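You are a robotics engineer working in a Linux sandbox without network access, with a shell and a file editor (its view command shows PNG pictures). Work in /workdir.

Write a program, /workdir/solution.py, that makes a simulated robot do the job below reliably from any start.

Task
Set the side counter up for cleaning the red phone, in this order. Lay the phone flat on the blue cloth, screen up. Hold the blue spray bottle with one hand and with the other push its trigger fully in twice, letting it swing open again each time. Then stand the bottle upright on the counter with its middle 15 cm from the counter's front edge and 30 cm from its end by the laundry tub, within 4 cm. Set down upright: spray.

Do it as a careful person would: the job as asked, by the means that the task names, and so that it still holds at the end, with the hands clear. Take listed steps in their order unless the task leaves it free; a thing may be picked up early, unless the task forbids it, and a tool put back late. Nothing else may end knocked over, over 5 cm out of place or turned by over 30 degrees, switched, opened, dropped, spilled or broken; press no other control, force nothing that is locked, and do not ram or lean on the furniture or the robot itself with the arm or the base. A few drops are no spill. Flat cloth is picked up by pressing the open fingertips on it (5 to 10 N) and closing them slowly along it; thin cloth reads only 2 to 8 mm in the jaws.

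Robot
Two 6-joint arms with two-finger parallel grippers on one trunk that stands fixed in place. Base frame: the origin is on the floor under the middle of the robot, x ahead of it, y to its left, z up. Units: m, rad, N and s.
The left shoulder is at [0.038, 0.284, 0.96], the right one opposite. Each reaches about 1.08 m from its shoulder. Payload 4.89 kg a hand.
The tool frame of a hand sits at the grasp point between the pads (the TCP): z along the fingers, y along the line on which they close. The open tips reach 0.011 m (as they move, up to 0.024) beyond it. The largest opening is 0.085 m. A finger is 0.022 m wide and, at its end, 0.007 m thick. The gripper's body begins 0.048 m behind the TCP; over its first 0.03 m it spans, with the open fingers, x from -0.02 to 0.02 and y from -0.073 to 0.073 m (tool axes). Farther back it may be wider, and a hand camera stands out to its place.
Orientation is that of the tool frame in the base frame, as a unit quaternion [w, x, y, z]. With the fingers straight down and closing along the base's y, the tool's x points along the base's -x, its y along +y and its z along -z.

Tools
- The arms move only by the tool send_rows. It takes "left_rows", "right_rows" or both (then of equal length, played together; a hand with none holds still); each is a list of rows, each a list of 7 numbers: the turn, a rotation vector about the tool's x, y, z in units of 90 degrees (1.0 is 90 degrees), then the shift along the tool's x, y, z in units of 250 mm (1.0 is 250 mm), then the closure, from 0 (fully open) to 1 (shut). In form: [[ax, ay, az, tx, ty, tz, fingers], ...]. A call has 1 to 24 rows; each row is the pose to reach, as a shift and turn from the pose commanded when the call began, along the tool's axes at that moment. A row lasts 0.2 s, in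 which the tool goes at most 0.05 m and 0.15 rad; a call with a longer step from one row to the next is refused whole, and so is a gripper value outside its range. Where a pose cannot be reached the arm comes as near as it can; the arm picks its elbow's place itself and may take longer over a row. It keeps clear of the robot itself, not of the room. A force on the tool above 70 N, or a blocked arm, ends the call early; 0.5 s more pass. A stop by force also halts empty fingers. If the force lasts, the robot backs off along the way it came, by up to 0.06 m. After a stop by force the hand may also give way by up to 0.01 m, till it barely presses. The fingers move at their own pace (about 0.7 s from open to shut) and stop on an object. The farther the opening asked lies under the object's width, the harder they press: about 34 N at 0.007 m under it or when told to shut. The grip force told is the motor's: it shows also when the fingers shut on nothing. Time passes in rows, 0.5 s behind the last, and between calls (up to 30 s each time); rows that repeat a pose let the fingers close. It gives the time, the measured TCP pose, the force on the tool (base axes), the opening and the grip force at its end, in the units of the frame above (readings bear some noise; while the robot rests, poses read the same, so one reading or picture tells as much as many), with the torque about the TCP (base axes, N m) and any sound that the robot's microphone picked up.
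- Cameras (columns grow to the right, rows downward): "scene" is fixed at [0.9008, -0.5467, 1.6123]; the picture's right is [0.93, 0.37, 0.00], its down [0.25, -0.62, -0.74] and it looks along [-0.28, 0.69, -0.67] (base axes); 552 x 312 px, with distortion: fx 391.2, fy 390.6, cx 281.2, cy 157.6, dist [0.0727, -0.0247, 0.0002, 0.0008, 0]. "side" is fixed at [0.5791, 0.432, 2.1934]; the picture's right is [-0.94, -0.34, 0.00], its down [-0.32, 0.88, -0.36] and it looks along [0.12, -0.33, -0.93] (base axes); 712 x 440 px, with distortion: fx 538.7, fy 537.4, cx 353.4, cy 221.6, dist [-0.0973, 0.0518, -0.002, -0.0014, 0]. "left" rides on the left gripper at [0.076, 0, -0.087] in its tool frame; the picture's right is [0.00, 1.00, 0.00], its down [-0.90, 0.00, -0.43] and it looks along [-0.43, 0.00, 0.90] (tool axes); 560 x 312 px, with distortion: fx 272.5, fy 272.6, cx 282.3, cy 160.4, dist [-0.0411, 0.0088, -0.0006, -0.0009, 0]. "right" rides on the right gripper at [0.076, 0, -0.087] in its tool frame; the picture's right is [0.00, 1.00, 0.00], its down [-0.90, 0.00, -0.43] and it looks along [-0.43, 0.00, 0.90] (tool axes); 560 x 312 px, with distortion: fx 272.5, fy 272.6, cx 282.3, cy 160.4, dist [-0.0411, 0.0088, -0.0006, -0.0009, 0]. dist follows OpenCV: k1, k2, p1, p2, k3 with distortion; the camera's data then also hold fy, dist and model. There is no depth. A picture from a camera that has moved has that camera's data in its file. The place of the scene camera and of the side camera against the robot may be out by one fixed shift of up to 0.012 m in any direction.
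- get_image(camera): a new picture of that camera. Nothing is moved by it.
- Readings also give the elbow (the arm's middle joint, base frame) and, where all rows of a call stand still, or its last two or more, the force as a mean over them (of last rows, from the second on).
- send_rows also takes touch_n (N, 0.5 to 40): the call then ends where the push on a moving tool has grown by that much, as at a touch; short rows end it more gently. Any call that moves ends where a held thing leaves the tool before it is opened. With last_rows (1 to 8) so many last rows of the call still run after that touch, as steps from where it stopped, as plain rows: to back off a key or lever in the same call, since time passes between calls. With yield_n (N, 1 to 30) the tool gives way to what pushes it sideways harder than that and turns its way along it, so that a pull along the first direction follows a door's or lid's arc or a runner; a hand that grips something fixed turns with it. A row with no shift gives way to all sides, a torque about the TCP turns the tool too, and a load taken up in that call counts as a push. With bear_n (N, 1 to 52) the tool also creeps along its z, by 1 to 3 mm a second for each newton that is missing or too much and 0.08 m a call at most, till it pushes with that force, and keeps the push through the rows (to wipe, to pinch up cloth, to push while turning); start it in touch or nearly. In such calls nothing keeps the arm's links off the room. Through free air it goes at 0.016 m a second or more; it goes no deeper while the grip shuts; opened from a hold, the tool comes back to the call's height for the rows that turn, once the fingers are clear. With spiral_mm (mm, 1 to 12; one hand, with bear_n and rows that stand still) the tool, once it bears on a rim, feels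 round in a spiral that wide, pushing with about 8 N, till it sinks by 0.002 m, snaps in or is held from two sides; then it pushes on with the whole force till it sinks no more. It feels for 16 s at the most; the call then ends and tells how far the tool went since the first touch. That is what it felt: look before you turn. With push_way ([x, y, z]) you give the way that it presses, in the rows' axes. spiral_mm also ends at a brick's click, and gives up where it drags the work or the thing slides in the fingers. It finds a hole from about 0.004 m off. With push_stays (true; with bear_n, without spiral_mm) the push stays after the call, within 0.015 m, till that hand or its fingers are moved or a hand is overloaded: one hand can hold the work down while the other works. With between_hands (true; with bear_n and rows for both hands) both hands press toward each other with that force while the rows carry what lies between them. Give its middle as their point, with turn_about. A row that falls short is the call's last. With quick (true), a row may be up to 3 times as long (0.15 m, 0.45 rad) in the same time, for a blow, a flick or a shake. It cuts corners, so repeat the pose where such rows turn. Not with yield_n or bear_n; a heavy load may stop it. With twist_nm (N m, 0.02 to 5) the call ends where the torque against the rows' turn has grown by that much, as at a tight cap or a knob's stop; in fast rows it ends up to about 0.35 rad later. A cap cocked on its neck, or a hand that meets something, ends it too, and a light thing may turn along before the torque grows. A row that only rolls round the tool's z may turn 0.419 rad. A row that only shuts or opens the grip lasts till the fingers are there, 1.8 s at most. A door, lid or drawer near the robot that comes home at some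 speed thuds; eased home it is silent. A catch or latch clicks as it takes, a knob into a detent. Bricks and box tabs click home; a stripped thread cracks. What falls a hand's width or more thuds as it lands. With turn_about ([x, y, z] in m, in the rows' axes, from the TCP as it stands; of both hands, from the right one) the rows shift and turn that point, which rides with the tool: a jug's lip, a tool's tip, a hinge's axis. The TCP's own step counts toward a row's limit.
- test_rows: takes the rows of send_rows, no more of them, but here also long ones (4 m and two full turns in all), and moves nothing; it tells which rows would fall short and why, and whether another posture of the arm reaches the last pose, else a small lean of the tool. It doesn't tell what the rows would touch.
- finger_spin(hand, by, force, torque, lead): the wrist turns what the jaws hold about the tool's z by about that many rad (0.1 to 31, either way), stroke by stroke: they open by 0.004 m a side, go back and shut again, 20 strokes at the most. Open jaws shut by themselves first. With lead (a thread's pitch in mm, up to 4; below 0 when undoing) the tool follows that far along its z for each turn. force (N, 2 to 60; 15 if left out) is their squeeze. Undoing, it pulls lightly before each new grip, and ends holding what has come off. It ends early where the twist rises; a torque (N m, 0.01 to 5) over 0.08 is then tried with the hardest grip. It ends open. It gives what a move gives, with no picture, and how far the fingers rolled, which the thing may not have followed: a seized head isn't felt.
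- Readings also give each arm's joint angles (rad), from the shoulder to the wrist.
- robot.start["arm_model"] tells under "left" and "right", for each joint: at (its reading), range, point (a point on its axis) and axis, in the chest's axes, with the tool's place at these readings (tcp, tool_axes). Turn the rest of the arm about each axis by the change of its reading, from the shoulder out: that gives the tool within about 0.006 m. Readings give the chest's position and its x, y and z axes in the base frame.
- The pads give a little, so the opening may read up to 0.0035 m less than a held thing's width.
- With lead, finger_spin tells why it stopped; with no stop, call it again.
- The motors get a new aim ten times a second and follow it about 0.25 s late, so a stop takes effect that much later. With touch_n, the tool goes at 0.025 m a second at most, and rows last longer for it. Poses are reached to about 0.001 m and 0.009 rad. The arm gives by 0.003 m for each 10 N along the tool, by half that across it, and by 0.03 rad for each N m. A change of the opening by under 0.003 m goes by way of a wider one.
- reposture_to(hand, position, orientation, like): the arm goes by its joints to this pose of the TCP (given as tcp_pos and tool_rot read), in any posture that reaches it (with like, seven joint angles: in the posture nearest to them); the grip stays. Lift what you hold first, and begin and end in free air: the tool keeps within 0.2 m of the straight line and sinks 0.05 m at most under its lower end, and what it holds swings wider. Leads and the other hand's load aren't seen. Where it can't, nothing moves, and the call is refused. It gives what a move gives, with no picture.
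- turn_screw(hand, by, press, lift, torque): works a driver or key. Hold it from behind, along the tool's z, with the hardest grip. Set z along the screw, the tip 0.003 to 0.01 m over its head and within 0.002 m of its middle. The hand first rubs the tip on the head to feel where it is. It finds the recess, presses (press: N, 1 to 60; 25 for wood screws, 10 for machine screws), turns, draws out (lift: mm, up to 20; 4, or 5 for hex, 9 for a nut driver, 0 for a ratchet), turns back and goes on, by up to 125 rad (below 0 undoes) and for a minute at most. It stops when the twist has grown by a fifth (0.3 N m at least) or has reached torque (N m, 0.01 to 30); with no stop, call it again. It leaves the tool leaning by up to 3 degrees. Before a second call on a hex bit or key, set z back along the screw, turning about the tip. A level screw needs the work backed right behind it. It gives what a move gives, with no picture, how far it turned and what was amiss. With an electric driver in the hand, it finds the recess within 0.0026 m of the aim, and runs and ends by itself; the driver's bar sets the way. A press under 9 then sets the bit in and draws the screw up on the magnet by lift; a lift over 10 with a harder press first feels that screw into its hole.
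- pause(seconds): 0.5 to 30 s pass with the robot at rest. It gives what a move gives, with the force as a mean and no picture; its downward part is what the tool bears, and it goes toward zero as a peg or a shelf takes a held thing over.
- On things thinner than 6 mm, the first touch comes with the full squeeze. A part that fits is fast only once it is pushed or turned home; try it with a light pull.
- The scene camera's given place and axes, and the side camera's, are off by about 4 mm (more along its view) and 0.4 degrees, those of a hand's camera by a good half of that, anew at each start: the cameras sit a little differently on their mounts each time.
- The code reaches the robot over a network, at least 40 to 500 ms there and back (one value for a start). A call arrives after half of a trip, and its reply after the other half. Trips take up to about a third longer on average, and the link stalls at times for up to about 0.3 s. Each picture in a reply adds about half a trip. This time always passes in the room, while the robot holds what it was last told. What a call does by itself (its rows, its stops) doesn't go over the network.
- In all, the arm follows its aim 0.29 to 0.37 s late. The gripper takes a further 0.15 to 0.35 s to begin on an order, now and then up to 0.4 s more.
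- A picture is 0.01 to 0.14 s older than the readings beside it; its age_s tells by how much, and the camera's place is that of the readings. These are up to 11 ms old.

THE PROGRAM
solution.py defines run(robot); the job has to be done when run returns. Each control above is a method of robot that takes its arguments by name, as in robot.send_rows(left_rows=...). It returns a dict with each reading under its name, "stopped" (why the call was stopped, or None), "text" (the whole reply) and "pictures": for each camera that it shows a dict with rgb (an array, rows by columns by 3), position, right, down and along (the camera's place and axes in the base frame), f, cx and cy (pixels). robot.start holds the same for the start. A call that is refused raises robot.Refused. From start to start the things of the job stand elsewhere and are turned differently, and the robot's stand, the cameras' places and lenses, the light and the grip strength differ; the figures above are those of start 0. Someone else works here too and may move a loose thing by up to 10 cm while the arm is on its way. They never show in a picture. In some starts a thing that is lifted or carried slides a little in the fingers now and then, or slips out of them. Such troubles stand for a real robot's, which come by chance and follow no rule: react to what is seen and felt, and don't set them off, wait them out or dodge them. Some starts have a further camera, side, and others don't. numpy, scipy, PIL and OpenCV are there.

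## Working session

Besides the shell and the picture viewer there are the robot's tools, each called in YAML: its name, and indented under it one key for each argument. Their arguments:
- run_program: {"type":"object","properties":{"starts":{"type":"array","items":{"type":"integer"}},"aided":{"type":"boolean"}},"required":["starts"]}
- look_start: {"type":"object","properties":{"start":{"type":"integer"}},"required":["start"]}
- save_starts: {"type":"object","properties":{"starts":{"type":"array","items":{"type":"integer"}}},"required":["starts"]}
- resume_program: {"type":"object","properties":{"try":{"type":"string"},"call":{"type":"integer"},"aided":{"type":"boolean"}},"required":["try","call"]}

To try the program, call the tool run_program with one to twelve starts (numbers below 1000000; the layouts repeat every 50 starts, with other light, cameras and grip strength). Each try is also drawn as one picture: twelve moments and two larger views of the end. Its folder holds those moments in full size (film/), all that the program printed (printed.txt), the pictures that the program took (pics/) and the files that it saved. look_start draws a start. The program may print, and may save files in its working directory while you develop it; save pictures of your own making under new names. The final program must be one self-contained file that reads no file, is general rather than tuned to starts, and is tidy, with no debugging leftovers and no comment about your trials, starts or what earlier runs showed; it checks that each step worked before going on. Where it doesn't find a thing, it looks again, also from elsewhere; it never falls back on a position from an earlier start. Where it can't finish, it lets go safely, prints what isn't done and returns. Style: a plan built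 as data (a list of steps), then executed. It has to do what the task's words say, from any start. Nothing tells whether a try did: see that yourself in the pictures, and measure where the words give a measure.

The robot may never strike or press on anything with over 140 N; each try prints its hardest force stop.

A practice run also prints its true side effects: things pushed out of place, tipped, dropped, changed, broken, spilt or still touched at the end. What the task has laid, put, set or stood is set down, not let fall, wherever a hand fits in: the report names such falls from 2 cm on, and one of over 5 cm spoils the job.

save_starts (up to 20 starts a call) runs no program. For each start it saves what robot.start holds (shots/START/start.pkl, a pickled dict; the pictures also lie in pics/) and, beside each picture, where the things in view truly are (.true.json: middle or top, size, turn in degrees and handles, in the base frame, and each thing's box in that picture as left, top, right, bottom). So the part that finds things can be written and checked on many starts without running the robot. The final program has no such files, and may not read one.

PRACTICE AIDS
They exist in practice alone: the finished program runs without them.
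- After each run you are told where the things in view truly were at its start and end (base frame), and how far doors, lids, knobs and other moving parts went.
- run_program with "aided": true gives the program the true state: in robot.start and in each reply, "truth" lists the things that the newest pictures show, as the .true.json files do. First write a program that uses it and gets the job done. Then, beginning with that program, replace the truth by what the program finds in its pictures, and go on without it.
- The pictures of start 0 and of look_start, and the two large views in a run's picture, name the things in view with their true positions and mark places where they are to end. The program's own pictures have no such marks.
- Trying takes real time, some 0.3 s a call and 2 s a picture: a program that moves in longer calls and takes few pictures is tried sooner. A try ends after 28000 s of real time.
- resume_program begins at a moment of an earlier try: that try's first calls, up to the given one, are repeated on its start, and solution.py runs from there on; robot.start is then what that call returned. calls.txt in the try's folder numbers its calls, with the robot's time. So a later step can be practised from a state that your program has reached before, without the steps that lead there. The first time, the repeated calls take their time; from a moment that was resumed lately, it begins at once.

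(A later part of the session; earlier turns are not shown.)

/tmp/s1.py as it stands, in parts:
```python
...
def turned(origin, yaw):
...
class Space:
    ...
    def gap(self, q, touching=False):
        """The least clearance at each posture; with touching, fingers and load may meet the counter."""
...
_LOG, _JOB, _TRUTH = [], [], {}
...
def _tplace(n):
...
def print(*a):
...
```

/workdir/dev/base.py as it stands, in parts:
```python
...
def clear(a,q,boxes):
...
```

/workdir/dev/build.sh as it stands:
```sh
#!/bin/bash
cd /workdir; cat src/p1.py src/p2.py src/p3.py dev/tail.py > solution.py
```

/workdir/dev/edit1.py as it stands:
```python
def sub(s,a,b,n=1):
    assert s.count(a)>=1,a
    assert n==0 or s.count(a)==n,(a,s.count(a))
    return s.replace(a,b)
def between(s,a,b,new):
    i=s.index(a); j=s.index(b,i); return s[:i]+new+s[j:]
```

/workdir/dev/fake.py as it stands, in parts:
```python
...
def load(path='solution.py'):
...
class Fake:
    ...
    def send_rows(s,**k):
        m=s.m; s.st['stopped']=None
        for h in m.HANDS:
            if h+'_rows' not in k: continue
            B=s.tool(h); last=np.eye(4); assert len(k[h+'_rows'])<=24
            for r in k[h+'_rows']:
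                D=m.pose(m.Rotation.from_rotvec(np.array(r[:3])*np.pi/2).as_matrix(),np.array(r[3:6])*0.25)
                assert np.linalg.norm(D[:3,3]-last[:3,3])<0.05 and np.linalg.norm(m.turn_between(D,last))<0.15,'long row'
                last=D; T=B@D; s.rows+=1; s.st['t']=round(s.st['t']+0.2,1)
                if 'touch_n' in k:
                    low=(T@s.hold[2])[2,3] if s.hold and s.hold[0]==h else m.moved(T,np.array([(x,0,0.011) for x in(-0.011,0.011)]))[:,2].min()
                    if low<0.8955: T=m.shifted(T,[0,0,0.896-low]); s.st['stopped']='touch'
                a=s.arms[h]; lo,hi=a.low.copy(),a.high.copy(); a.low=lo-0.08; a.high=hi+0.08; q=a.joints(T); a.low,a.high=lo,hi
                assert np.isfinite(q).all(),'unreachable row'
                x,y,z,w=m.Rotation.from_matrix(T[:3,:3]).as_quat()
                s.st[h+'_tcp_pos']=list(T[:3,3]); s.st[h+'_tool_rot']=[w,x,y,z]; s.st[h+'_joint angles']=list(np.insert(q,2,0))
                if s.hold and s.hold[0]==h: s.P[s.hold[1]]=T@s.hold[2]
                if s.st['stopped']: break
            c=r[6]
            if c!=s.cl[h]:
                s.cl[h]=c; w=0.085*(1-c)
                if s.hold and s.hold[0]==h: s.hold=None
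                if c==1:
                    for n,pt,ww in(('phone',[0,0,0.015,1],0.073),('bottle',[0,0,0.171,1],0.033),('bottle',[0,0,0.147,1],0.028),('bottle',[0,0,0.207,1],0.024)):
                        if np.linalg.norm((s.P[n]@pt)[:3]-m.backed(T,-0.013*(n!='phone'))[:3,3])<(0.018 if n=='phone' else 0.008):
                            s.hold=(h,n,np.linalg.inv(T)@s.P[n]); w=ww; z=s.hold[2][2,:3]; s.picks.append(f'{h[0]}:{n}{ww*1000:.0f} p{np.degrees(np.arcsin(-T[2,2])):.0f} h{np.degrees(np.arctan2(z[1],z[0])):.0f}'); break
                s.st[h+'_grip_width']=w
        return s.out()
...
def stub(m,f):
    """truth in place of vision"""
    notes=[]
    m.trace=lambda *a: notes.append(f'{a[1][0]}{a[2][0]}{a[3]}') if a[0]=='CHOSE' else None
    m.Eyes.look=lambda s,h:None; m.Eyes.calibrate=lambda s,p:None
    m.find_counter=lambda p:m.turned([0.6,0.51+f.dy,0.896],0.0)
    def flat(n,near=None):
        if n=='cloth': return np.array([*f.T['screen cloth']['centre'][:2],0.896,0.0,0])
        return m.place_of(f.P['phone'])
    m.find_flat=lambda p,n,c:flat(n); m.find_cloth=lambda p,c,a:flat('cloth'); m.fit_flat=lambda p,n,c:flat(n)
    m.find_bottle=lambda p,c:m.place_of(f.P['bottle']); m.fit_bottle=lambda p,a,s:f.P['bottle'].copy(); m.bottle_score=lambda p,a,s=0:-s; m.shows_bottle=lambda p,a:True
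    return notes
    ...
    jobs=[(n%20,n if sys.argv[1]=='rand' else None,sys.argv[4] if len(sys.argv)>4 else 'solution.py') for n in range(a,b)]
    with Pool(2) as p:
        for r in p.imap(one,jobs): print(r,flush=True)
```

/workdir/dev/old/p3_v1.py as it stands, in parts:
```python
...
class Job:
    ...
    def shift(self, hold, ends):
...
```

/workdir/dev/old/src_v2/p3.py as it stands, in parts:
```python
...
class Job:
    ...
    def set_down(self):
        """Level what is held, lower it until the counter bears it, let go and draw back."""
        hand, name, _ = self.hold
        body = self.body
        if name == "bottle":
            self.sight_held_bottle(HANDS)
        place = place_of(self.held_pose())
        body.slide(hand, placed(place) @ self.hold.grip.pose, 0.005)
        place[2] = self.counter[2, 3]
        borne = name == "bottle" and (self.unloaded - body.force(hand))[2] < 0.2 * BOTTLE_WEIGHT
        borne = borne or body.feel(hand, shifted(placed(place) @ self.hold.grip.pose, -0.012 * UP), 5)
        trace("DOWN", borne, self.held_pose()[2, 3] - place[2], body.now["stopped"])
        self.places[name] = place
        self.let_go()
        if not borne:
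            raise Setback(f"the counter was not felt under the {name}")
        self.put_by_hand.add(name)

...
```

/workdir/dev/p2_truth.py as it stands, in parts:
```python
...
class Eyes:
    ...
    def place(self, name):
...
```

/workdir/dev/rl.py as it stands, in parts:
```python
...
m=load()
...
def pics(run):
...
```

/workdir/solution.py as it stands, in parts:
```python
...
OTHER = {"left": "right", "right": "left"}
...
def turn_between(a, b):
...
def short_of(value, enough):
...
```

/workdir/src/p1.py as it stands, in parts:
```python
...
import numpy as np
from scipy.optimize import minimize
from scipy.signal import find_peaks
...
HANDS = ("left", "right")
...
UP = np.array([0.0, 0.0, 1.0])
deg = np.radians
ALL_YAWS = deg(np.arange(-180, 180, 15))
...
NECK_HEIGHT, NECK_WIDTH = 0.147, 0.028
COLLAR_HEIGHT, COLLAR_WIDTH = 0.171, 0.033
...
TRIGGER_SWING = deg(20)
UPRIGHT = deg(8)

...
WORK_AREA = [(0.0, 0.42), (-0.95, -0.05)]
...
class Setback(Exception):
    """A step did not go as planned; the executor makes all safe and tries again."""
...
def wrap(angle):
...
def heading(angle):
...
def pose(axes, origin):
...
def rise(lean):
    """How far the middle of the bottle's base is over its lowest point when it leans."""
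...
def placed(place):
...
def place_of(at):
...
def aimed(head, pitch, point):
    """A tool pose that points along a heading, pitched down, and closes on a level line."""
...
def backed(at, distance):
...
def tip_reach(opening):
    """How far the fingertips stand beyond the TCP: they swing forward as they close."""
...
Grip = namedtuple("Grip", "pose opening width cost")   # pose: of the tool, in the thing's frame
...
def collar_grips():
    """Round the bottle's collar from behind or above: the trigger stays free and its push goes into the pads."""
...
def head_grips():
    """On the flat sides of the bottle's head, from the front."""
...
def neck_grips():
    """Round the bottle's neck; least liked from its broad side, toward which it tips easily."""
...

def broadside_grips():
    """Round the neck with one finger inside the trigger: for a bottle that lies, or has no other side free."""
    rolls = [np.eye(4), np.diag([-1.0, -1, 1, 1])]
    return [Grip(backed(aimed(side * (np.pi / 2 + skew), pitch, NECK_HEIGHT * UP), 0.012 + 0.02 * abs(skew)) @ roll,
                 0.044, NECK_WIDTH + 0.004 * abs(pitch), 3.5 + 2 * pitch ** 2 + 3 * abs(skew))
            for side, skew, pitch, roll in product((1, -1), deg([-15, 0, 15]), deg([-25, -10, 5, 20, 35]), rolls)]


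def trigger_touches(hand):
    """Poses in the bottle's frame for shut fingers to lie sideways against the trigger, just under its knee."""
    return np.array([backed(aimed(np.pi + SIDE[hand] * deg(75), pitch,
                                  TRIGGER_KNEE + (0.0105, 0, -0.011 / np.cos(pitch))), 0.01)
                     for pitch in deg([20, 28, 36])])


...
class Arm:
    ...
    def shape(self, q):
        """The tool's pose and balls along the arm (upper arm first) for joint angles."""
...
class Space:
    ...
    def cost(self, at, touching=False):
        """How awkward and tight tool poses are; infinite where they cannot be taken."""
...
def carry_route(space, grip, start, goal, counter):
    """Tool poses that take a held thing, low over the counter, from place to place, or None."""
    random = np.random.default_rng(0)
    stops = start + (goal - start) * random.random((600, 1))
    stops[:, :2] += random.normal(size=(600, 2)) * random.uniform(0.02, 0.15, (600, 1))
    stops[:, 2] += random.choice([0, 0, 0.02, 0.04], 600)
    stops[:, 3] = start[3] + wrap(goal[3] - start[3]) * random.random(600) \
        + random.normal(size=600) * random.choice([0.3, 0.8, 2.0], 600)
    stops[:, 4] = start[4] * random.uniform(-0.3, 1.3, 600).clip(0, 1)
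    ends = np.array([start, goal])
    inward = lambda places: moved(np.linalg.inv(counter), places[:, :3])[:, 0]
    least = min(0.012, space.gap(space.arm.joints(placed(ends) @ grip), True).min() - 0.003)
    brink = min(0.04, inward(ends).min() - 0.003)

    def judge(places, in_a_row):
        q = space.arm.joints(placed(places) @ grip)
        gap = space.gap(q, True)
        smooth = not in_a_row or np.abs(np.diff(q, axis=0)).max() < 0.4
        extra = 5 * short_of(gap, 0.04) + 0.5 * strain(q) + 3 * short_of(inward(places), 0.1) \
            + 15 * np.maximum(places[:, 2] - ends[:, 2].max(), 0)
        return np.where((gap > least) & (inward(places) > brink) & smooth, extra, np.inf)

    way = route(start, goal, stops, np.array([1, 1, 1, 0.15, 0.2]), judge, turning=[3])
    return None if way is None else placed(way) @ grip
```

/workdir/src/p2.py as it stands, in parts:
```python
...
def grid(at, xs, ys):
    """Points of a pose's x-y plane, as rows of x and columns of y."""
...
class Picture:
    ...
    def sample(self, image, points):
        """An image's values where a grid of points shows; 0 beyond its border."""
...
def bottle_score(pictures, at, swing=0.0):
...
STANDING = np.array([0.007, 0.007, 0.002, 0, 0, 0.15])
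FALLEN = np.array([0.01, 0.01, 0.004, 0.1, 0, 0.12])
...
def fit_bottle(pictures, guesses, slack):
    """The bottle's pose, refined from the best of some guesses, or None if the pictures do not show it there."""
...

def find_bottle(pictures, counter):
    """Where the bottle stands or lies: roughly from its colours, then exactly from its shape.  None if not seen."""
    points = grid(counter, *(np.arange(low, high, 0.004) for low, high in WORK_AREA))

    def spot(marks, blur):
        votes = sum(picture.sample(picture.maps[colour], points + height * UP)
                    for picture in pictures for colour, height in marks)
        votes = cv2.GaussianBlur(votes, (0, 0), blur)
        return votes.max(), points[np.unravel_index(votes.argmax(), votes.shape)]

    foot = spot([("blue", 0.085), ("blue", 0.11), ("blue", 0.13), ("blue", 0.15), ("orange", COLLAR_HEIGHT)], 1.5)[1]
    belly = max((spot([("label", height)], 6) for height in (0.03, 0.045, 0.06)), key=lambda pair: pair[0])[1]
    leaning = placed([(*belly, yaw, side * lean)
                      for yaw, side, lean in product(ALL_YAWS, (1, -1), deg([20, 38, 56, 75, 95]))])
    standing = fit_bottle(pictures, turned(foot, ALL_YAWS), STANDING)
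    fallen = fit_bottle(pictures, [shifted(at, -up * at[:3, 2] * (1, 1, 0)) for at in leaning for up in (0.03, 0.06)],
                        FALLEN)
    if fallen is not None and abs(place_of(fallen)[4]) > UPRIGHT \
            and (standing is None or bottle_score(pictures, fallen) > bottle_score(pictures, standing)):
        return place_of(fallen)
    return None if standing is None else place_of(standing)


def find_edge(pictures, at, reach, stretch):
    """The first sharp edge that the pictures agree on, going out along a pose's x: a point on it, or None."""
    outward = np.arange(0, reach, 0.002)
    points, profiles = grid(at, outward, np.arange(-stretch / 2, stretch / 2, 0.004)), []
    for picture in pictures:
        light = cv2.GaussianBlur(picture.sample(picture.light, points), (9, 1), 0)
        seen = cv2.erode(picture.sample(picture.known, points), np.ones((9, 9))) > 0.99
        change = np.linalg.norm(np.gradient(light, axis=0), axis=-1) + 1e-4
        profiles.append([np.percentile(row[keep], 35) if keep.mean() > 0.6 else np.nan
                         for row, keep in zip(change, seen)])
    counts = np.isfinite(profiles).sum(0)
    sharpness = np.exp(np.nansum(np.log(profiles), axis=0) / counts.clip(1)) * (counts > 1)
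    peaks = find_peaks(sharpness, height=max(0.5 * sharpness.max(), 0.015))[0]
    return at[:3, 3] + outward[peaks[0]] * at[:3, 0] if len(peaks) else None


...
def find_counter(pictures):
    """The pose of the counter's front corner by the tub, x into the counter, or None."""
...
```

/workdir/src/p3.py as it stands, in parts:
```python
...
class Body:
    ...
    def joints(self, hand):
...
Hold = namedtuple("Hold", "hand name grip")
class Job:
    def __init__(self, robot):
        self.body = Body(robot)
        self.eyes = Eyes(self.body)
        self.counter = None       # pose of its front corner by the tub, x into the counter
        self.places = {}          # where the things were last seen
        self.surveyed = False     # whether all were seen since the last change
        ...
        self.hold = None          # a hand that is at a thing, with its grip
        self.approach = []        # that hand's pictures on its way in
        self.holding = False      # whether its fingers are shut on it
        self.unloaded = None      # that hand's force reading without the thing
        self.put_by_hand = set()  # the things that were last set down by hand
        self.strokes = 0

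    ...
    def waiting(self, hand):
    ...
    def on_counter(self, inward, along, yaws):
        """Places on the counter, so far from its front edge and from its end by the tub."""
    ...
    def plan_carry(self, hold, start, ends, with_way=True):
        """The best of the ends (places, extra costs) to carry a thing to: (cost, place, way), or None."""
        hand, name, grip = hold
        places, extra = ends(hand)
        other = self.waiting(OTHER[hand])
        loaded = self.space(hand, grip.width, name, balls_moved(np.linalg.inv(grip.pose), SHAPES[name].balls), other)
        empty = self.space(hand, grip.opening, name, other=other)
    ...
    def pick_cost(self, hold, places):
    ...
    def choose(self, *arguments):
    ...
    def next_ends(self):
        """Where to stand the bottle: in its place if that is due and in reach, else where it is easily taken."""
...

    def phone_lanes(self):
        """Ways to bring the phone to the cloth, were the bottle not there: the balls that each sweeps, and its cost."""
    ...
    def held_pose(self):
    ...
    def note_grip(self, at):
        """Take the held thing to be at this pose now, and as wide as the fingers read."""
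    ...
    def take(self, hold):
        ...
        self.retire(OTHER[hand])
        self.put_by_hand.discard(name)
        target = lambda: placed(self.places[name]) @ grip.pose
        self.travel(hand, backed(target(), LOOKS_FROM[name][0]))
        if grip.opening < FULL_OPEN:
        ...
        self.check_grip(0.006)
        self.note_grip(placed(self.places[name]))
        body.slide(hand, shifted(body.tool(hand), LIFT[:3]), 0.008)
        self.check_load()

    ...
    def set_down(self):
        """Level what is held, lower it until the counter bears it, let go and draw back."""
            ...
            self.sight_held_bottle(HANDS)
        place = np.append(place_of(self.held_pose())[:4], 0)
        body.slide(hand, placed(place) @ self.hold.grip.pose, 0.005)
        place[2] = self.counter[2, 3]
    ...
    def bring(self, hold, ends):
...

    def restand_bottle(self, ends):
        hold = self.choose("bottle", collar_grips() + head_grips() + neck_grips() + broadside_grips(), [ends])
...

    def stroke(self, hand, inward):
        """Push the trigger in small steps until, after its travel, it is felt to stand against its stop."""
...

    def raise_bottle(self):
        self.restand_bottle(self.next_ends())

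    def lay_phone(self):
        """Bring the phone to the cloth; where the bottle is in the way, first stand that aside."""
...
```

```bash
cd /workdir && export OMP_NUM_THREADS=1 OPENBLAS_NUM_THREADS=1 && python - <<'EOF'
import sys; sys.path.insert(0,'dev')
from edit1 import *
s=open('src/p2.py').read()
s=between(s,"def find_bottle(","def find_edge(",'''def bottle_guesses(pictures, counter, lean):
    """Rough poses for a bottle that leans so far, each way round: where its colours best line up along its axis."""
    cell, layers = 0.004, []
    points = grid(counter, *(np.arange(low, high, cell) for low, high in WORK_AREA))
    for colour, up in (("blue", 0.085), ("blue", 0.11), ("blue", 0.13), ("blue", 0.15), ("orange", COLLAR_HEIGHT)):
        level = points + (rise(lean) + up * np.cos(lean)) * UP
        votes = sum(picture.sample(picture.maps[colour], level) for picture in pictures)
        layers.append((cv2.GaussianBlur(votes, (0, 0), 1.5), up * np.sin(lean) / cell))
    for way in ALL_YAWS:
        votes = sum(ndimage.shift(layer, -out * heading(way)[:2], order=0) for layer, out in layers)
        foot = points[np.unravel_index(votes.argmax(), votes.shape)]
        yield from placed([(*foot, place_of(counter)[3] + way + side * np.pi / 2, side * lean) for side in (1, -1)])


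def find_bottle(pictures, counter):
    """Where the bottle stands or lies: roughly from its colours, then exactly from its shape.  None if not seen."""
    standing = fit_bottle(pictures, bottle_guesses(pictures, counter, 0.0), STANDING)
    fallen = fit_bottle(pictures, [at for lean in np.linspace(deg(20), LYING, 5)
                                   for at in bottle_guesses(pictures, counter, lean)], FALLEN)
    if fallen is not None and abs(place_of(fallen)[4]) > UPRIGHT \\
            and (standing is None or bottle_score(pictures, fallen) > bottle_score(pictures, standing)):
        return place_of(fallen)
    return None if standing is None else place_of(standing)


''')
open('src/p2.py','w').write(s)
s=open('src/p1.py').read()
s=sub(s,"from scipy.optimize","from scipy import ndimage\nfrom scipy.optimize")
s=sub(s,"UPRIGHT = deg(8)","UPRIGHT, LYING = deg(8), deg(95)")
s=between(s,"def broadside_grips(","def trigger_touches(",'''def broadside_grips():
    """Round the neck with one finger inside the trigger, the tips clear of a counter on which the bottle lies."""
    grips = []
    for side, skew, pitch in product((1, -1), deg([-22, -11, 0, 11, 22]), deg(np.arange(-55, 36, 15))):
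        at = aimed(side * (np.pi / 2 + skew), pitch, NECK_HEIGHT * UP)
        across, wide, deep = np.abs(at[1, :3])
        beyond = min((0.016 - 0.011 * across - 0.029 * wide) / deep, 0.013)
        grips += [Grip(backed(at, tip_reach(NECK_WIDTH) - beyond) @ roll, 0.044, NECK_WIDTH + 0.004 * abs(pitch),
                       3.5 + 2 * pitch ** 2 + 3 * abs(skew)) for roll in (np.eye(4), np.diag([-1.0, -1, 1, 1]))]
    return grips


''')
s=sub(s,"stops[:, 4] = start[4] * random.uniform(-0.3, 1.3, 600).clip(0, 1)","stops[:, 4] = start[4] + (goal[4] - start[4]) * random.uniform(-0.3, 1.3, 600).clip(0, 1)")
open('src/p1.py','w').write(s)

s=open('src/p3.py').read()
s=sub(s,'''space.cost(at, name == "phone") \\''','''space.cost(at, True) \\''')
s=sub(s,'''    def phone_lanes(self):''','''    def relay_ends(self):
        """Places to lay a fallen bottle, its head not toward the robot, where a hand comes straight down on it."""
        side = np.sign(self.places["bottle"][4])
        places = self.on_counter((0.05, 0.11, 0.17), (0.3, 0.38, 0.46), side * np.pi / 2 + deg(np.arange(-90, 91, 15)))
        places[:, 4] = side * LYING
        grips = [grip for grip in broadside_grips() if side * grip.pose[1, 2] > 0.9 and grip.pose[2, 2] < -0.2]
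        costs = np.min([self.pick_cost(Hold(hand, "bottle", grip), places) for hand in HANDS for grip in grips], axis=0)
        return lambda _: (places, costs)

    def phone_lanes(self):''')
s=sub(s,'''        place = np.append(place_of(self.held_pose())[:4], 0)
''','''        place = place_of(self.held_pose())
        place[4] = LYING * np.round(place[4] / LYING)
''')
s=between(s,"    def restand_bottle(","    def stroke(",'''    def move_bottle(self, *choices):
        """Take the bottle any way it can be taken, and set it down at the first choice of ends that can be reached."""
        grips = broadside_grips()
        if abs(self.places["bottle"][4]) < deg(60):
            grips += collar_grips() + head_grips() + neck_grips()
        for ends in choices:
            hold = self.choose("bottle", grips, [ends])
            if hold is not None:
                self.bring(hold, ends)
                self.set_down()
                return
        raise Setback("no way to take the bottle")

''')
s=sub(s,'''    def raise_bottle(self):
        self.restand_bottle(self.next_ends())
''','''    def raise_bottle(self):
        """Stand the bottle up; where it lies too far out for that, first lay it nearer."""
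        self.move_bottle(self.next_ends(), self.relay_ends())
''')
s=s.replace("restand_bottle","move_bottle")
open('src/p3.py','w').write(s)
EOF
dev/build.sh; cat > dev/fb2.py <<'EOF'
import sys; sys.path.insert(0,'dev')
from rl import *
import time
Q=[]
m.trace=lambda *a: Q.append(a[1][1:])
for d in sorted(glob.glob('runs/00[4579]*'))[::-1]:
    L,get,b,first=pics(d[5:]); C=m.find_counter(first)
    groups=[list(range(6))]
    if d[5:8]=='009' or d.endswith('007_start0'):
        C[2,3]=0.896; cur=[]
        for i in range(6,min(len(L),64)):
            if L[i]['tag'] in('survey','<listcomp>','make_safe','_knock'): cur.append(i)
            if cur and (i+1==len(L) or L[i+1]['tag']!=L[i]['tag'] or len(cur)==6): groups.append(cur); cur=[]
        groups=groups[:1]+groups[-5:]
    for g in groups:
        for i in g: m._TRUTH.update(L[i]['truth'])
        Q.clear(); t=time.time(); p=m.find_bottle([get(i) for i in g],C); T=m._tplace('bottle')
        print(d[5:],g[0],len(g),L[g[0]]['tag'],f'{time.time()-t:.1f}s',T,None if p is None else m.wrap(p-T),[q[:2] for q in Q],flush=True)
EOF
python dev/fb2.py
```

```text
009_start9 0 6 survey 3.8s [0.937 0.056 0.896 0.436 0.   ] [ 0.001 -0.    -0.001  0.007  0.   ] [(0.91, 0.76), (0.9, 0.64)]
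009_start9 35 2 _knock 1.1s [0.92  0.03  0.897 0.263 1.651] [-0.004 -0.004  0.001  0.044  0.034] [(-1.0, 0.0), (0.97, 0.78)]
009_start9 37 6 survey 3.2s [0.92  0.03  0.897 0.263 1.651] [ 0.003 -0.    -0.003 -0.009  0.002] [(-1.0, -0.74), (0.95, 0.85)]
009_start9 43 6 survey 3.3s [0.92  0.03  0.897 0.263 1.651] [ 0.002 -0.001 -0.002 -0.006  0.003] [(-1.0, -1.0), (0.94, 0.84)]
009_start9 49 6 survey 3.6s [0.92  0.03  0.897 0.263 1.651] [ 0.001 -0.002 -0.002  0.005  0.009] [(-0.28, -0.36), (0.93, 0.86)]
009_start9 55 6 survey 3.4s [0.92  0.03  0.897 0.263 1.651] [ 0.002 -0.001 -0.003 -0.004  0.   ] [(-1.0, -1.0), (0.92, 0.83)]
009_start8 0 6 survey 3.5s [ 0.828 -0.019  0.896  1.239  0.   ] [-0.     0.    -0.001 -0.001  0.   ] [(0.92, 0.92), (0.94, 0.9)]
009_start8 30 6 survey 3.5s [ 0.768 -0.133  0.899 -1.595 -1.671] [-0.002 -0.002 -0.003  0.007  0.022] [(-1.0, -0.76), (0.93, 0.67)]
009_start8 36 6 survey 3.4s [ 0.768 -0.133  0.899 -1.595 -1.671] [-0.001 -0.001 -0.003 -0.001 -0.004] [(-1.0, -1.0), (0.91, 0.65)]
009_start8 42 6 survey 3.7s [ 0.768 -0.133  0.899 -1.595 -1.671] [-0.002 -0.001 -0.004 -0.004  0.022] [(-1.0, -1.0), (0.94, 0.7)]
009_start8 48 6 survey 3.4s [ 0.768 -0.133  0.899 -1.595 -1.671] [-0.002 -0.001 -0.003  0.004  0.018] [(-1.0, -1.0), (0.93, 0.62)]
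009_start8 54 6 survey 3.3s [ 0.768 -0.133  0.899 -1.595 -1.671] [-0.002 -0.001 -0.004 -0.004  0.019] [(-1.0, -1.0), (0.95, 0.69)]
009_start14 0 6 survey 3.6s [ 0.838  0.     0.896 -1.379 -0.   ] [-0.001 -0.001  0.001 -0.018  0.   ] [(0.94, 0.9), (0.94, 0.88)]
009_start14 30 6 survey 3.4s [ 0.784  0.014  0.897 -1.433 -1.652] [ 0.001  0.001  0.002  0.002 -0.024] [(-1.0, -0.33), (0.89, 0.72)]
009_start14 36 6 survey 3.1s [ 0.784  0.014  0.897 -1.433 -1.652] [ 0.001  0.     0.002  0.007 -0.023] [(-1.0, 0.07), (0.86, 0.66)]
009_start14 42 6 survey 3.6s [ 0.784  0.014  0.897 -1.433 -1.652] [ 0.     0.001  0.002  0.003 -0.017] [(-1.0, -0.38), (0.88, 0.69)]
009_start14 48 6 survey 3.4s [ 0.784  0.014  0.897 -1.433 -1.652] [ 0.001  0.002  0.001 -0.001 -0.012] [(-1.0, 0.01), (0.87, 0.63)]
009_start14 54 6 survey 3.5s [ 0.784  0.014  0.897 -1.433 -1.652] [ 0.001  0.001  0.002  0.002 -0.022] [(-1.0, -0.36), (0.86, 0.72)]
009_start12 0 6 survey 3.9s [ 0.843  0.045  0.896 -0.175 -0.   ] [-0.002 -0.001  0.002 -0.016  0.   ] [(0.93, 0.88), (0.93, 0.88)]
009_start12 30 6 survey 3.3s [ 0.909  0.117  0.897  0.287 -1.652] [-0.002  0.001  0.001  0.001 -0.004] [(-1.0, 0.05), (0.95, 0.71)]
009_start12 36 6 survey 5.1s [ 0.909  0.117  0.897  0.287 -1.652] [-0.003  0.     0.001  0.004 -0.001] [(-1.0, -0.6), (0.96, 0.76)]
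009_start12 42 6 survey 4.1s [ 0.909  0.117  0.897  0.287 -1.652] [-0.004  0.     0.003 -0.012 -0.023] [(-1.0, -0.05), (0.95, 0.72)]
009_start12 48 6 survey 4.4s [ 0.909  0.117  0.897  0.287 -1.652] [ 0.     0.001 -0.     0.02   0.017] [(-1.0, -0.65), (0.97, 0.75)]
009_start12 54 6 survey 4.5s [ 0.909  0.117  0.897  0.287 -1.652] [-0.004  0.001  0.003 -0.015 -0.025] [(-1.0, -0.03), (0.95, 0.72)]
007_start7 0 6 survey 7.0s [0.898 0.027 0.896 1.815 0.   ] [ 0.001  0.001 -0.    -0.038  0.   ] [(0.94, 0.88), (0.93, 0.87)]
007_start5 0 6 survey 6.5s [ 0.99   0.021  0.896 -1.571 -0.   ] [-0.001 -0.002 -0.     0.038  0.   ] [(0.95, 0.79), (0.93, 0.74)]
007_start2 0 6 survey 6.1s [ 0.879  0.262  0.896 -0.244 -0.   ] [ 0.001 -0.001  0.001  0.008  0.   ] [(0.92, 0.84), (0.71, -0.43)]
007_start0 0 6 survey 5.2s [ 0.734 -0.052  0.896  0.349  0.   ] [-0.002 -0.001  0.002 -0.011  0.   ] [(0.94, 0.89), (0.94, 0.89)]
007_start0 23 4 survey 3.2s [ 0.939 -0.076  0.896  0.995  0.   ] [-0.003 -0.001  0.001 -0.009  0.   ] [(0.97, 0.81), (0.97, 0.76)]
007_start0 40 2 make_safe 2.7s [0.768 0.136 0.896 0.908 0.   ] [-0.001 -0.002  0.    -0.021  0.   ] [(0.95, 0.85), (0.4, -0.93)]
007_start0 42 4 survey 2.9s [0.768 0.136 0.896 0.908 0.   ] [-0.003 -0.001  0.001 -0.035  0.   ] [(0.91, 0.72), (0.89, 0.59)]
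007_start0 51 2 make_safe 1.5s [0.779 0.149 0.897 1.369 1.652] None [(0.0, 0.0), (0.77, 0.81)]
007_start0 53 6 survey 4.2s [0.779 0.149 0.897 1.369 1.652] [-0.001  0.     0.002 -0.016  0.021] [(-1.0, -0.02), (0.9, 0.78)]
005_start9 0 6 view2 4.7s [0.937 0.056 0.896 0.436 0.   ] [ 0.001 -0.001 -0.001 -0.024  0.   ] [(0.94, 0.76), (0.71, -0.36)]
005_start8 0 6 view2 5.3s [ 0.828 -0.019  0.896  1.239  0.   ] [ 0.001  0.    -0.001 -0.001  0.   ] [(0.92, 0.91), (0.93, 0.89)]
005_start7 0 6 view2 4.2s [0.898 0.027 0.896 1.815 0.   ] [ 0.002  0.001 -0.002  0.001  0.   ] [(0.94, 0.89), (0.94, 0.88)]
005_start6 0 6 view2 4.2s [0.884 0.033 0.896 0.803 0.   ] [-0.002 -0.001  0.001  0.001  0.   ] [(0.89, 0.79), (0.9, 0.7)]
005_start5 0 6 view2 4.9s [ 0.99   0.021  0.896 -1.571 -0.   ] [-0.001 -0.001 -0.     0.049  0.   ] [(0.94, 0.81), (0.93, 0.78)]
005_start2 0 6 view2 4.5s [ 0.879  0.262  0.896 -0.244 -0.   ] [ 0.    -0.001  0.001 -0.001  0.   ] [(0.93, 0.8), (0.74, -0.39)]
005_start11 0 6 view2 4.7s [ 0.932 -0.079  0.896 -0.576 -0.   ] [-0.002 -0.002  0.003 -0.023  0.   ] [(0.96, 0.76), (0.95, 0.74)]
005_start10 0 6 view2 4.8s [ 0.91   0.046  0.896 -0.471 -0.   ] [ 0.002 -0.001 -0.002  0.006  0.   ] [(0.95, 0.81), (0.93, 0.76)]
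004_start4 0 6 view2 4.1s [0.915 0.066 0.896 2.234 0.   ] [ 0.002  0.001 -0.002  0.026  0.   ] [(0.94, 0.87), (0.94, 0.87)]
004_start1 0 6 view2 3.9s [0.887 0.078 0.896 0.82  0.   ] [-0.003 -0.001  0.002 -0.022  0.   ] [(0.93, 0.83), (0.77, 0.29)]
```

```bash
cd /workdir && export OMP_NUM_THREADS=1 OPENBLAS_NUM_THREADS=1 && python - <<'EOF'
import sys; sys.path.insert(0,'dev')
from edit1 import *
s=open('src/p3.py').read()
s=sub(s,'''        self.approach = []        # that hand's pictures on its way in
''','''        self.approach = []        # that hand's pictures on its way in
        self.missed = []          # the holds tried in vain since one last worked
''')
s=sub(s,'''        hand, name, grip = hold
        space = self.space(hand, grip.opening, name, other=self.waiting(OTHER[hand]))
        at = placed(places) @ grip.pose
        return grip.cost + space''','''        """How awkward a hold is at these places; it counts against it if ones like it have failed more than once."""
        hand, name, grip = hold
        space = self.space(hand, grip.opening, name, other=self.waiting(OTHER[hand]))
        at = placed(places) @ grip.pose
        doubt = sum(short_of(np.linalg.norm(turn_between(grip.pose, old.grip.pose)), 0.8)
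                    for old in self.missed[1:] if old[:2] == hold[:2])
        return grip.cost + doubt + space''')
s=sub(s,'''        self.put_by_hand.discard(name)
''','''        self.put_by_hand.discard(name)
        self.missed.append(hold)
''')
s=sub(s,'''        self.note_grip(placed(self.places[name]))
        body.slide''','''        self.note_grip(placed(self.places[name]))
        self.missed.clear()
        body.slide''')
open('src/p3.py','w').write(s)
s=open('dev/fake.py').read()
s=sub(s,"        s.P0=","""        if seed is not None and seed>=9000:
            b=[(0.768,-0.133,-1.595,-1.67),(0.92,0.03,0.263,1.65),(0.784,0.014,-1.433,-1.65),(0.909,0.117,0.287,-1.65)][[8,9,14,12].index(n)]; s.P['bottle']=m.placed([*b[:2],0.896,*b[2:]])
        s.P0=""")
s=sub(s,"    with Pool","    if sys.argv[1]=='knock': jobs=[(n,9000,'solution.py') for n in (8,9,14,12)]\n    with Pool")
s=sub(s,"(0.018 if n=='phone' else 0.008)","(0.018 if n=='phone' else 0.009)")
s=sub(s,"    m.find_flat=lambda","    j=m.Job.__init__\n    def made(s,r): j(s,r); s.put_by_hand|={'phone'} if np.linalg.norm(flat('phone')[:2]-flat('cloth')[:2])<0.01 else set()\n    m.Job.__init__=made\n    m.find_flat=lambda")
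open('dev/fake.py','w').write(s)
EOF
dev/build.sh; python dev/fake.py knock 0 0; timeout 500 python dev/fake.py rand 1000 1024
```

```text
8 9000 80s ph [ 0.72 -0.17 -0.1 ] bo [ 0.77 -0.13 -1.6  -1.67]  |  ['stand the bottle up if it has fallen: no way to take the bottle', 'Not done: stand the bottle up if it has fallen; hold the bottle; push the trigger fully in twice; stand the bottle in its place']
9 9000 84s ph [ 0.72 -0.17 -0.1 ] bo [0.92 0.03 0.26 1.65]  |  ['stand the bottle up if it has fallen: no way to take the bottle', 'Not done: stand the bottle up if it has fallen; hold the bottle; push the trigger fully in twice; stand the bottle in its place']
14 9000 11s ph [ 0.72 -0.12 -0.1 ] bo [ 0.78  0.01 -1.43 -1.65] l:bottle28 p68 h68 l:bottle33 p50 h-0 | bl6.08 bl0.32 
12 9000 10s ph [ 0.72 -0.17 -0.1 ] bo [ 0.91  0.12  0.29 -1.65] l:bottle28 p85 h90 l:bottle33 p50 h-0 | bl5.05 bl0.31 
0 1000 11s ph [ 0.72 -0.17  0.18] bo [0.75 0.18 0.32 1.66] l:bottle28 p75 h-79 r:bottle33 p30 h-0 | bl4.37 br0.09 
1 1001 13s ph [ 0.72 -0.17 -2.66] bo [ 0.83 -0.02 -2.18  1.66] r:bottle28 p80 h-90 r:bottle33 p40 h0 | br4.47 br0.3 
2 1002 10s ph [ 0.72 -0.12 -1.02] bo [ 0.9   0.1  -0.84  1.66] l:bottle28 p80 h-90 r:bottle33 p30 h0 | bl4.18 br0.23 
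3 1003 9s ph [ 0.72 -0.17  1.58] bo [ 0.89  0.07 -2.42 -0.87] r:bottle24 p13 h180 l:bottle33 p50 h0 | br4.37 bl0.37 
4 1004 8s ph [ 0.72 -0.12  1.76] bo [ 0.92  0.23  1.6  -1.66] l:bottle28 p65 h90 l:bottle33 p50 h0 | bl4.82 bl0.36 
5 1005 7s ph [ 0.72 -0.17  2.79] bo [ 0.84  0.1  -0.33 -1.66] l:bottle28 p85 h90 l:bottle33 p50 h-0 | bl4.93 bl0.31 
6 1006 15s ph [ 0.72 -0.17  1.88] bo [ 0.79  0.19 -3.02 -1.66] r:bottle28 p65 h90 l:bottle33 p50 h-0 | br4.38 bl0.22 
7 1007 10s ph [ 0.72 -0.17  0.56] bo [0.88 0.1  1.94 0.7 ] l:bottle28 p45 h-90 r:bottle33 p30 h0 | bl4.07 br0.12 
8 1008 9s ph [ 0.72 -0.17 -1.55] bo [ 0.76  0.02 -2.85  1.66] l:bottle28 p80 h-90 r:bottle33 p30 h0 | bl4.16 br0.23 
9 1009 9s ph [ 0.72 -0.17  2.71] bo [ 0.86  0.03 -1.39 -0.78] l:bottle28 p44 h45 l:bottle33 p50 h0 | bl2.56 bl0.39 
10 1010 11s ph [ 0.72 -0.17  2.19] bo [ 0.78  0.12 -2.61  1.66] l:bottle28 p80 h-90 r:bottle33 p30 h-0 | bl4.35 br0.12 
11 1011 10s ph [ 0.72 -0.22 -1.58] bo [ 0.71  0.08 -0.76 -1.66] l:bottle28 p80 h90 l:bottle33 p50 h-0 | bl3.96 bl0.26 
12 1012 10s ph [ 0.72 -0.17 -1.2 ] bo [0.71 0.2  1.2  1.66] l:bottle28 p85 h-90 r:bottle33 p30 h0 | bl4.3 br0.19 
13 1013 13s ph [ 0.72 -0.17  0.67] bo [0.88 0.25 1.58 0.7 ] l:bottle28 p37 h-60 r:bottle33 p30 h-0 | bl3.59 br0.09 
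14 1014 13s ph [ 0.72 -0.12  0.07] bo [0.88 0.19 0.53 0.96] r:bottle33 p22 h0 r:bottle33 p30 h-0 | br0.79 br0.12 
15 1015 8s ph [ 0.72 -0.17 -2.95] bo [ 0.76  0.16 -1.18 -1.66] l:bottle28 p85 h90 l:bottle33 p50 h-0 | bl4.62 bl0.31 
16 1016 12s ph [ 0.72 -0.17 -1.64] bo [ 0.77  0.2   3.06 -1.66] r:bottle28 p80 h90 l:bottle33 p50 h-0 | br4.16 bl0.24 
17 1017 15s ph [ 0.72 -0.17 -1.24] bo [ 0.87  0.05  1.92 -1.66] l:bottle28 p80 h90 l:bottle33 p50 h0 | bl4.77 bl0.28 
18 1018 11s ph [ 0.72 -0.22  0.18] bo [ 0.75  0.08 -0.1   1.66] r:bottle28 p80 h-90 r:bottle33 p40 h-0 | br4.21 br0.19 
19 1019 11s ph [ 0.72 -0.22 -1.81] bo [ 0.74 -0.07  0.04 -1.66] l:bottle28 p80 h90 l:bottle33 p50 h-0 | bl4.17 bl0.26 
0 1020 19s ph [ 0.72 -0.17 -2.58] bo [ 0.89  0.14  1.46 -1.66] l:bottle28 p65 h90 l:bottle33 p50 h-0 | bl4.61 bl0.36 
1 1021 14s ph [ 0.72 -0.17  1.14] bo [ 0.83 -0.02 -0.09 -1.66] l:bottle28 p65 h90 l:bottle33 p50 h-0 | bl4.19 bl0.36 
2 1022 10s ph [ 0.72 -0.12  0.09] bo [ 0.87  0.11 -2.27  1.66] l:bottle28 p80 h-90 r:bottle33 p30 h0 | bl4.32 br0.21 
3 1023 15s ph [ 0.72 -0.17  2.03] bo [0.7  0.03 1.27 1.66] r:bottle28 p66 h-68 r:bottle33 p30 h0 | br5.02 br0.27 
```

```bash
cd /workdir && export OMP_NUM_THREADS=1 OPENBLAS_NUM_THREADS=1 && cat > dev/ly.py <<'EOF'
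import sys; sys.path.insert(0,'dev')
from fake import *
m=load(); m.trace=lambda *a: None
cases=[(8,(0.768,-0.133,-1.595,-1.67)),(9,(0.92,0.03,0.263,1.65))]
for n,b in cases:
    f=Fake(m,n); j=m.Job(f); j.counter=m.turned([0.6,0.51+f.dy,0.896],0.0)
    cl=f.T['screen cloth']['centre']
    j.places={'cloth':np.array([*cl[:2],0.896,0,0]),'phone':np.array([*cl[:2],0.898,0,0]),'bottle':np.array([b[0],b[1],0.896,b[2],b[3]])}
    P=j.places['bottle']; B=m.placed(P); print(n,'neck',(B@[0,0,0.147,1])[:3].round(3),'axis',B[:3,2].round(2))
    ends=j.relay_ends(); print(np.isfinite(ends(0)[1]).sum(),len(ends(0)[1]))
    for hand in m.HANDS:
        for g in m.broadside_grips():
            h=m.Hold(hand,'bottle',g); sp=j.space(hand,g.opening,'bottle',other=j.waiting(m.OTHER[hand])); at=B@g.pose
            q=sp.arm.joints(at)
            if np.isfinite(q).all() and at[2,2]<0:
                c=float(j.pick_cost(h,P)); a=j.plan_carry(h,P,ends,False) if np.isfinite(c) else None; w=j.plan_carry(h,P,ends) if a else None
                if sp.gap(q,True)>-0.01: print('  ',hand,g.pose[:3,2].round(2),'gap',sp.gap(q,True).round(3),round(c,2),a and a[1].round(2),w and 'way')
EOF
python dev/ly.py | head -70
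```

```text
8 neck [ 0.914 -0.137  0.913] axis [ 0.99 -0.02 -0.1 ]
0 117
   left [0.21 0.53 0.82] gap -0.01 inf None None
   left [0.29 0.71 0.64] gap 0.003 7.73 None None
   left [0.29 0.71 0.64] gap 0.015 6.8 None None
   left [0.34 0.84 0.42] gap 0.013 inf None None
   left [0.34 0.84 0.42] gap 0.013 inf None None
   left [0.15 0.75 0.64] gap -0.002 inf None None
   left [0.15 0.75 0.64] gap 0.01 7.15 None None
   left [0.   0.77 0.64] gap -0.007 inf None None
   left [0.   0.77 0.64] gap 0.007 inf None None
   right [0.29 0.71 0.64] gap 0.003 7.6 None None
   right [0.34 0.84 0.42] gap 0.013 6.37 None None
   right [0.34 0.84 0.42] gap 0.013 7.26 None None
   right [0.15 0.75 0.64] gap -0.002 inf None None
   right [0.17 0.89 0.42] gap 0.009 6.06 None None
   right [0.17 0.89 0.42] gap 0.009 6.91 None None
   right [0.   0.77 0.64] gap -0.007 inf None None
   right [0.   0.77 0.64] gap 0.007 7.03 None None
   right [0.   0.91 0.42] gap 0.003 6.12 None None
   right [0.   0.91 0.42] gap 0.003 6.92 None None
   right [-0.15  0.75  0.64] gap -0.002 inf None None
   right [-0.15  0.75  0.64] gap 0.003 7.7 None None
   right [-0.17  0.89  0.42] gap -0.006 inf None None
   right [-0.17  0.89  0.42] gap -0.003 inf None None
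   right [-0.29  0.71  0.64] gap 0.001 inf None None
   right [-0.29  0.71  0.64] gap -0.001 inf None None
9 neck [ 0.958 -0.112  0.914] axis [ 0.26 -0.96 -0.08]
0 117
   left [ 0.21 -0.53  0.82] gap 0.014 8.07 None None
   left [ 0.21 -0.53  0.82] gap 0.032 7.33 None None
   left [ 0.29 -0.71  0.64] gap 0.032 6.35 None None
   left [ 0.29 -0.71  0.64] gap 0.032 6.35 None None
   left [ 0.11 -0.56  0.82] gap 0.009 8.19 None None
   left [ 0.11 -0.56  0.82] gap 0.021 7.45 None None
   right [ 0.29 -0.71  0.64] gap 0.032 6.98 None None
   right [ 0.29 -0.71  0.64] gap 0.032 6.98 None None
   right [ 0.34 -0.84  0.42] gap 0.033 5.54 None None
   right [ 0.34 -0.84  0.42] gap 0.005 7.01 None None
   right [ 0.37 -0.91  0.17] gap 0.002 inf None None
```

```bash
cd /workdir && export OMP_NUM_THREADS=1 OPENBLAS_NUM_THREADS=1 && sed -i 's/if side \* grip.pose\[1, 2\] > 0.9 and grip.pose\[2, 2\] < -0.2/if side * grip.pose[1, 2] < -0.9 and grip.pose[2, 2] < 0/' src/p3.py && dev/build.sh && python dev/fake.py knock 0 0; cat dev/knock.py >> solution.py
```

```text
8 9000 21s ph [ 0.72 -0.17 -0.1 ] bo [ 0.77 -0.13 -1.6  -1.67] r:bottle28 p68 h79 l:bottle28 p80 h90 l:bottle33 p50 h-0 | br9.95 bl3.9 bl0.26 ['stand the bottle up if it has fallen: the counter was not felt under the bottle']
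9 9000 91s ph [ 0.72 -0.17 -0.1 ] bo [0.92 0.03 0.26 1.65] l:bottle28 p39 h-79 l:bottle28 p80 h-90 r:bottle33 p30 h0 | br9.32 br9.32 bl10.15 bl10.15 br10.32 br10.79 bl11.15 bl11.15 br11.25 br11.36 bl12.1 bl3.77 br0.2 ['stand the bottle up if it has fallen: the bottle is not properly between the fingers', 'stand the bottle up if it has fallen: the counter was not felt under the bottle']
14 9000 10s ph [ 0.72 -0.12 -0.1 ] bo [ 0.78  0.01 -1.43 -1.65] l:bottle28 p68 h68 l:bottle33 p50 h-0 | bl6.08 bl0.32 
12 9000 9s ph [ 0.72 -0.17 -0.1 ] bo [ 0.91  0.12  0.29 -1.65] l:bottle28 p85 h90 l:bottle33 p50 h-0 | bl5.05 bl0.31 
```

run_program:
  starts: [8,9,12,14]
  aided: true

```text
start 8: the program ran to its end; ended at 462 s after 249 calls; force stops 0; side effects: none; picture: runs/010_start8/film.png
truly, at the start (base frame, m): red phone middle [0.705, 0.115, 0.9], turned -28.0 degrees; screen cloth middle [0.722, -0.166, 0.897]; alcohol spray middle [0.831, -0.01, 1.008], turned -109.0 degrees; alcohol spray trigger middle [0.841, 0.019, 1.076], turned to -0.0 degrees (shut 0.0, open 20.0); side counter top [0.78, 0.13, 0.896], turned 0.0 degrees; antistatic brush middle [0.7, -0.42, 0.903], turned 20.0 degrees
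truly, at the end (base frame, m): red phone middle [0.701, -0.171, 0.901], turned -11.0 degrees; screen cloth middle [0.721, -0.166, 0.897]; alcohol spray middle [0.758, 0.214, 1.008], turned 105.0 degrees; alcohol spray trigger middle [0.765, 0.185, 1.076], turned to -0.0 degrees (shut 0.0, open 20.0); side counter top [0.78, 0.13, 0.896], turned 0.0 degrees
truly, parts that move: alcohol spray trigger turns from 0 (shut) to 20 (open) degrees: -0 at the start, -0 to 20 on the way, -0 at the end; supply cupboard drawer slides from 0 (shut) to 475 (open) mm: 0 at the start, 0 to 0 on the way, 0 at the end; third third parts cabinet drawer slides from 0 (shut) to 125 (open) mm: 0 at the start, 0 to 0 on the way, 0 at the end; third second parts cabinet drawer slides from 0 (shut) to 125 (open) mm: 0 at the start, 0 to 0 on the way, 0 at the end; bottom third parts cabinet drawer slides from 0 (shut) to 125 (open) mm: 0 at the start, 0 to 0 on the way, 0 at the end; second third parts cabinet drawer slides from 0 (shut) to 125 (open) mm: 0 at the start, 0 to 0 on the way, 0 at the end; bottom second parts cabinet drawer slides from 0 (shut) to 125 (open) mm: 0 at the start, 0 to 0 on the way, 0 at the end; second second parts cabinet drawer slides from 0 (shut) to 125 (open) mm: 0 at the start, 0 to 0 on the way, 0 at the end
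The job is done.

start 9: the program ran to its end; ended at 376 s after 225 calls; force stops 0; side effects: none; picture: runs/010_start9/film.png
truly, at the start (base frame, m): red phone middle [0.682, 0.091, 0.9], turned 51.0 degrees; screen cloth middle [0.722, -0.166, 0.897]; alcohol spray middle [0.946, 0.06, 1.008], turned -155.0 degrees; alcohol spray trigger middle [0.973, 0.073, 1.076], turned to -0.0 degrees (shut 0.0, open 20.0); side counter top [0.78, 0.13, 0.896], turned 0.0 degrees; antistatic brush middle [0.7, -0.42, 0.903], turned 20.0 degrees; measuring jug middle [0.917, 0.42, 0.968], turned 90.0 degrees
truly, at the end (base frame, m): red phone middle [0.72, -0.165, 0.901], turned 51.0 degrees; screen cloth middle [0.722, -0.166, 0.896]; alcohol spray middle [0.752, 0.213, 1.008], turned -108.0 degrees; alcohol spray trigger middle [0.761, 0.243, 1.076], turned to -0.0 degrees (shut 0.0, open 20.0); side counter top [0.78, 0.13, 0.896], turned 0.0 degrees
truly, parts that move: alcohol spray trigger turns from 0 (shut) to 20 (open) degrees: -0 at the start, -0 to 20 on the way, -0 at the end; supply cupboard drawer slides from 0 (shut) to 475 (open) mm: 0 at the start, 0 to 0 on the way, 0 at the end; third third parts cabinet drawer slides from 0 (shut) to 125 (open) mm: 0 at the start, 0 to 0 on the way, 0 at the end; bottom third parts cabinet drawer slides from 0 (shut) to 125 (open) mm: 0 at the start, 0 to 0 on the way, 0 at the end; third second parts cabinet drawer slides from 0 (shut) to 125 (open) mm: 0 at the start, 0 to 0 on the way, 0 at the end; second third parts cabinet drawer slides from 0 (shut) to 125 (open) mm: 0 at the start, 0 to 0 on the way, 0 at the end; bottom second parts cabinet drawer slides from 0 (shut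) to 125 (open) mm: 0 at the start, 0 to 0 on the way, 0 at the end; second second parts cabinet drawer slides from 0 (shut) to 125 (open) mm: 0 at the start, 0 to 0 on the way, 0 at the end
The job is done.

start 12: the program ran to its end; ended at 408 s after 214 calls; force stops 0; side effects: none; picture: runs/010_start12/film.png
truly, at the start (base frame, m): red phone middle [0.72, 0.112, 0.9], turned -162.0 degrees; screen cloth middle [0.722, -0.166, 0.897]; alcohol spray middle [0.852, 0.043, 1.008], turned 170.0 degrees; alcohol spray trigger middle [0.883, 0.037, 1.076], turned to -0.0 degrees (shut 0.0, open 20.0); side counter top [0.78, 0.13, 0.896], turned 0.0 degrees; measuring jug middle [0.826, 0.42, 0.968], turned 90.0 degrees; antistatic brush middle [0.7, -0.42, 0.903], turned 20.0 degrees
truly, at the end (base frame, m): red phone middle [0.718, -0.164, 0.901], turned -159.0 degrees; screen cloth middle [0.722, -0.166, 0.896]; alcohol spray middle [0.753, 0.21, 1.008], turned 118.0 degrees; alcohol spray trigger middle [0.768, 0.183, 1.076], turned to -0.0 degrees (shut 0.0, open 20.0); side counter top [0.78, 0.13, 0.896], turned 0.0 degrees
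truly, parts that move: alcohol spray trigger turns from 0 (shut) to 20 (open) degrees: -0 at the start, -0 to 20 on the way, -0 at the end; supply cupboard drawer slides from 0 (shut) to 475 (open) mm: 0 at the start, 0 to 0 on the way, 0 at the end; third second parts cabinet drawer slides from 0 (shut) to 125 (open) mm: 0 at the start, 0 to 0 on the way, 0 at the end; third third parts cabinet drawer slides from 0 (shut) to 125 (open) mm: 0 at the start, 0 to 0 on the way, 0 at the end; bottom second parts cabinet drawer slides from 0 (shut) to 125 (open) mm: 0 at the start, 0 to 0 on the way, 0 at the end; bottom third parts cabinet drawer slides from 0 (shut) to 125 (open) mm: 0 at the start, 0 to 0 on the way, 0 at the end; second second parts cabinet drawer slides from 0 (shut) to 125 (open) mm: 0 at the start, 0 to 0 on the way, 0 at the end; second third parts cabinet drawer slides from 0 (shut) to 125 (open) mm: 0 at the start, 0 to 0 on the way, 0 at the end
The job is done.

start 14: the program ran to its end; ended at 960 s after 451 calls; force stops 0; side effects: none; picture: runs/010_start14/film.png
truly, at the start (base frame, m): red phone middle [0.689, 0.211, 0.9], turned 48.0 degrees; screen cloth middle [0.722, -0.116, 0.897]; alcohol spray middle [0.84, -0.009, 1.008], turned 101.0 degrees; alcohol spray trigger middle [0.846, -0.039, 1.076], turned to -0.0 degrees (shut 0.0, open 20.0); side counter top [0.78, 0.18, 0.896], turned 0.0 degrees; antistatic brush middle [0.7, -0.37, 0.903], turned 20.0 degrees
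truly, at the end (base frame, m): red phone middle [0.722, -0.115, 0.901], turned 51.0 degrees; screen cloth middle [0.722, -0.116, 0.896]; alcohol spray middle [0.756, 0.265, 1.008], turned 118.0 degrees; alcohol spray trigger middle [0.771, 0.238, 1.076], turned to -0.0 degrees (shut 0.0, open 20.0); side counter top [0.78, 0.18, 0.896], turned 0.0 degrees
truly, parts that move: alcohol spray trigger turns from 0 (shut) to 20 (open) degrees: -0 at the start, -0 to 20 on the way, -0 at the end; supply cupboard drawer slides from 0 (shut) to 475 (open) mm: 0 at the start, 0 to 0 on the way, 0 at the end; third second parts cabinet drawer slides from 0 (shut) to 125 (open) mm: 0 at the start, 0 to 0 on the way, 0 at the end; bottom second parts cabinet drawer slides from 0 (shut) to 125 (open) mm: 0 at the start, 0 to 0 on the way, 0 at the end; second second parts cabinet drawer slides from 0 (shut) to 125 (open) mm: 0 at the start, 0 to 0 on the way, 0 at the end; third third parts cabinet drawer slides from 0 (shut) to 125 (open) mm: 0 at the start, 0 to 0 on the way, 0 at the end; third left parts cabinet drawer slides from 0 (shut) to 125 (open) mm: 0 at the start, 0 to 0 on the way, 0 at the end; bottom third parts cabinet drawer slides from 0 (shut) to 125 (open) mm: 0 at the start, 0 to 0 on the way, 0 at the end
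stand the bottle up if it has fallen: the bottle is not where it was
stand the bottle up if it has fallen: the bottle is not where it was
stand the bottle up if it has fallen: the bottle is not where it was
stand the bottle up if it has fallen: stopped in row 2 (left hand): the force on the tool changed by as much as was asked; the com
stand the bottle up if it has fallen: the bottle is not where it was
stand the bottle up if it has fallen: the bottle is not where it was
stand the bottle up if it has fallen: the bottle is not where it was
The job is done.
```

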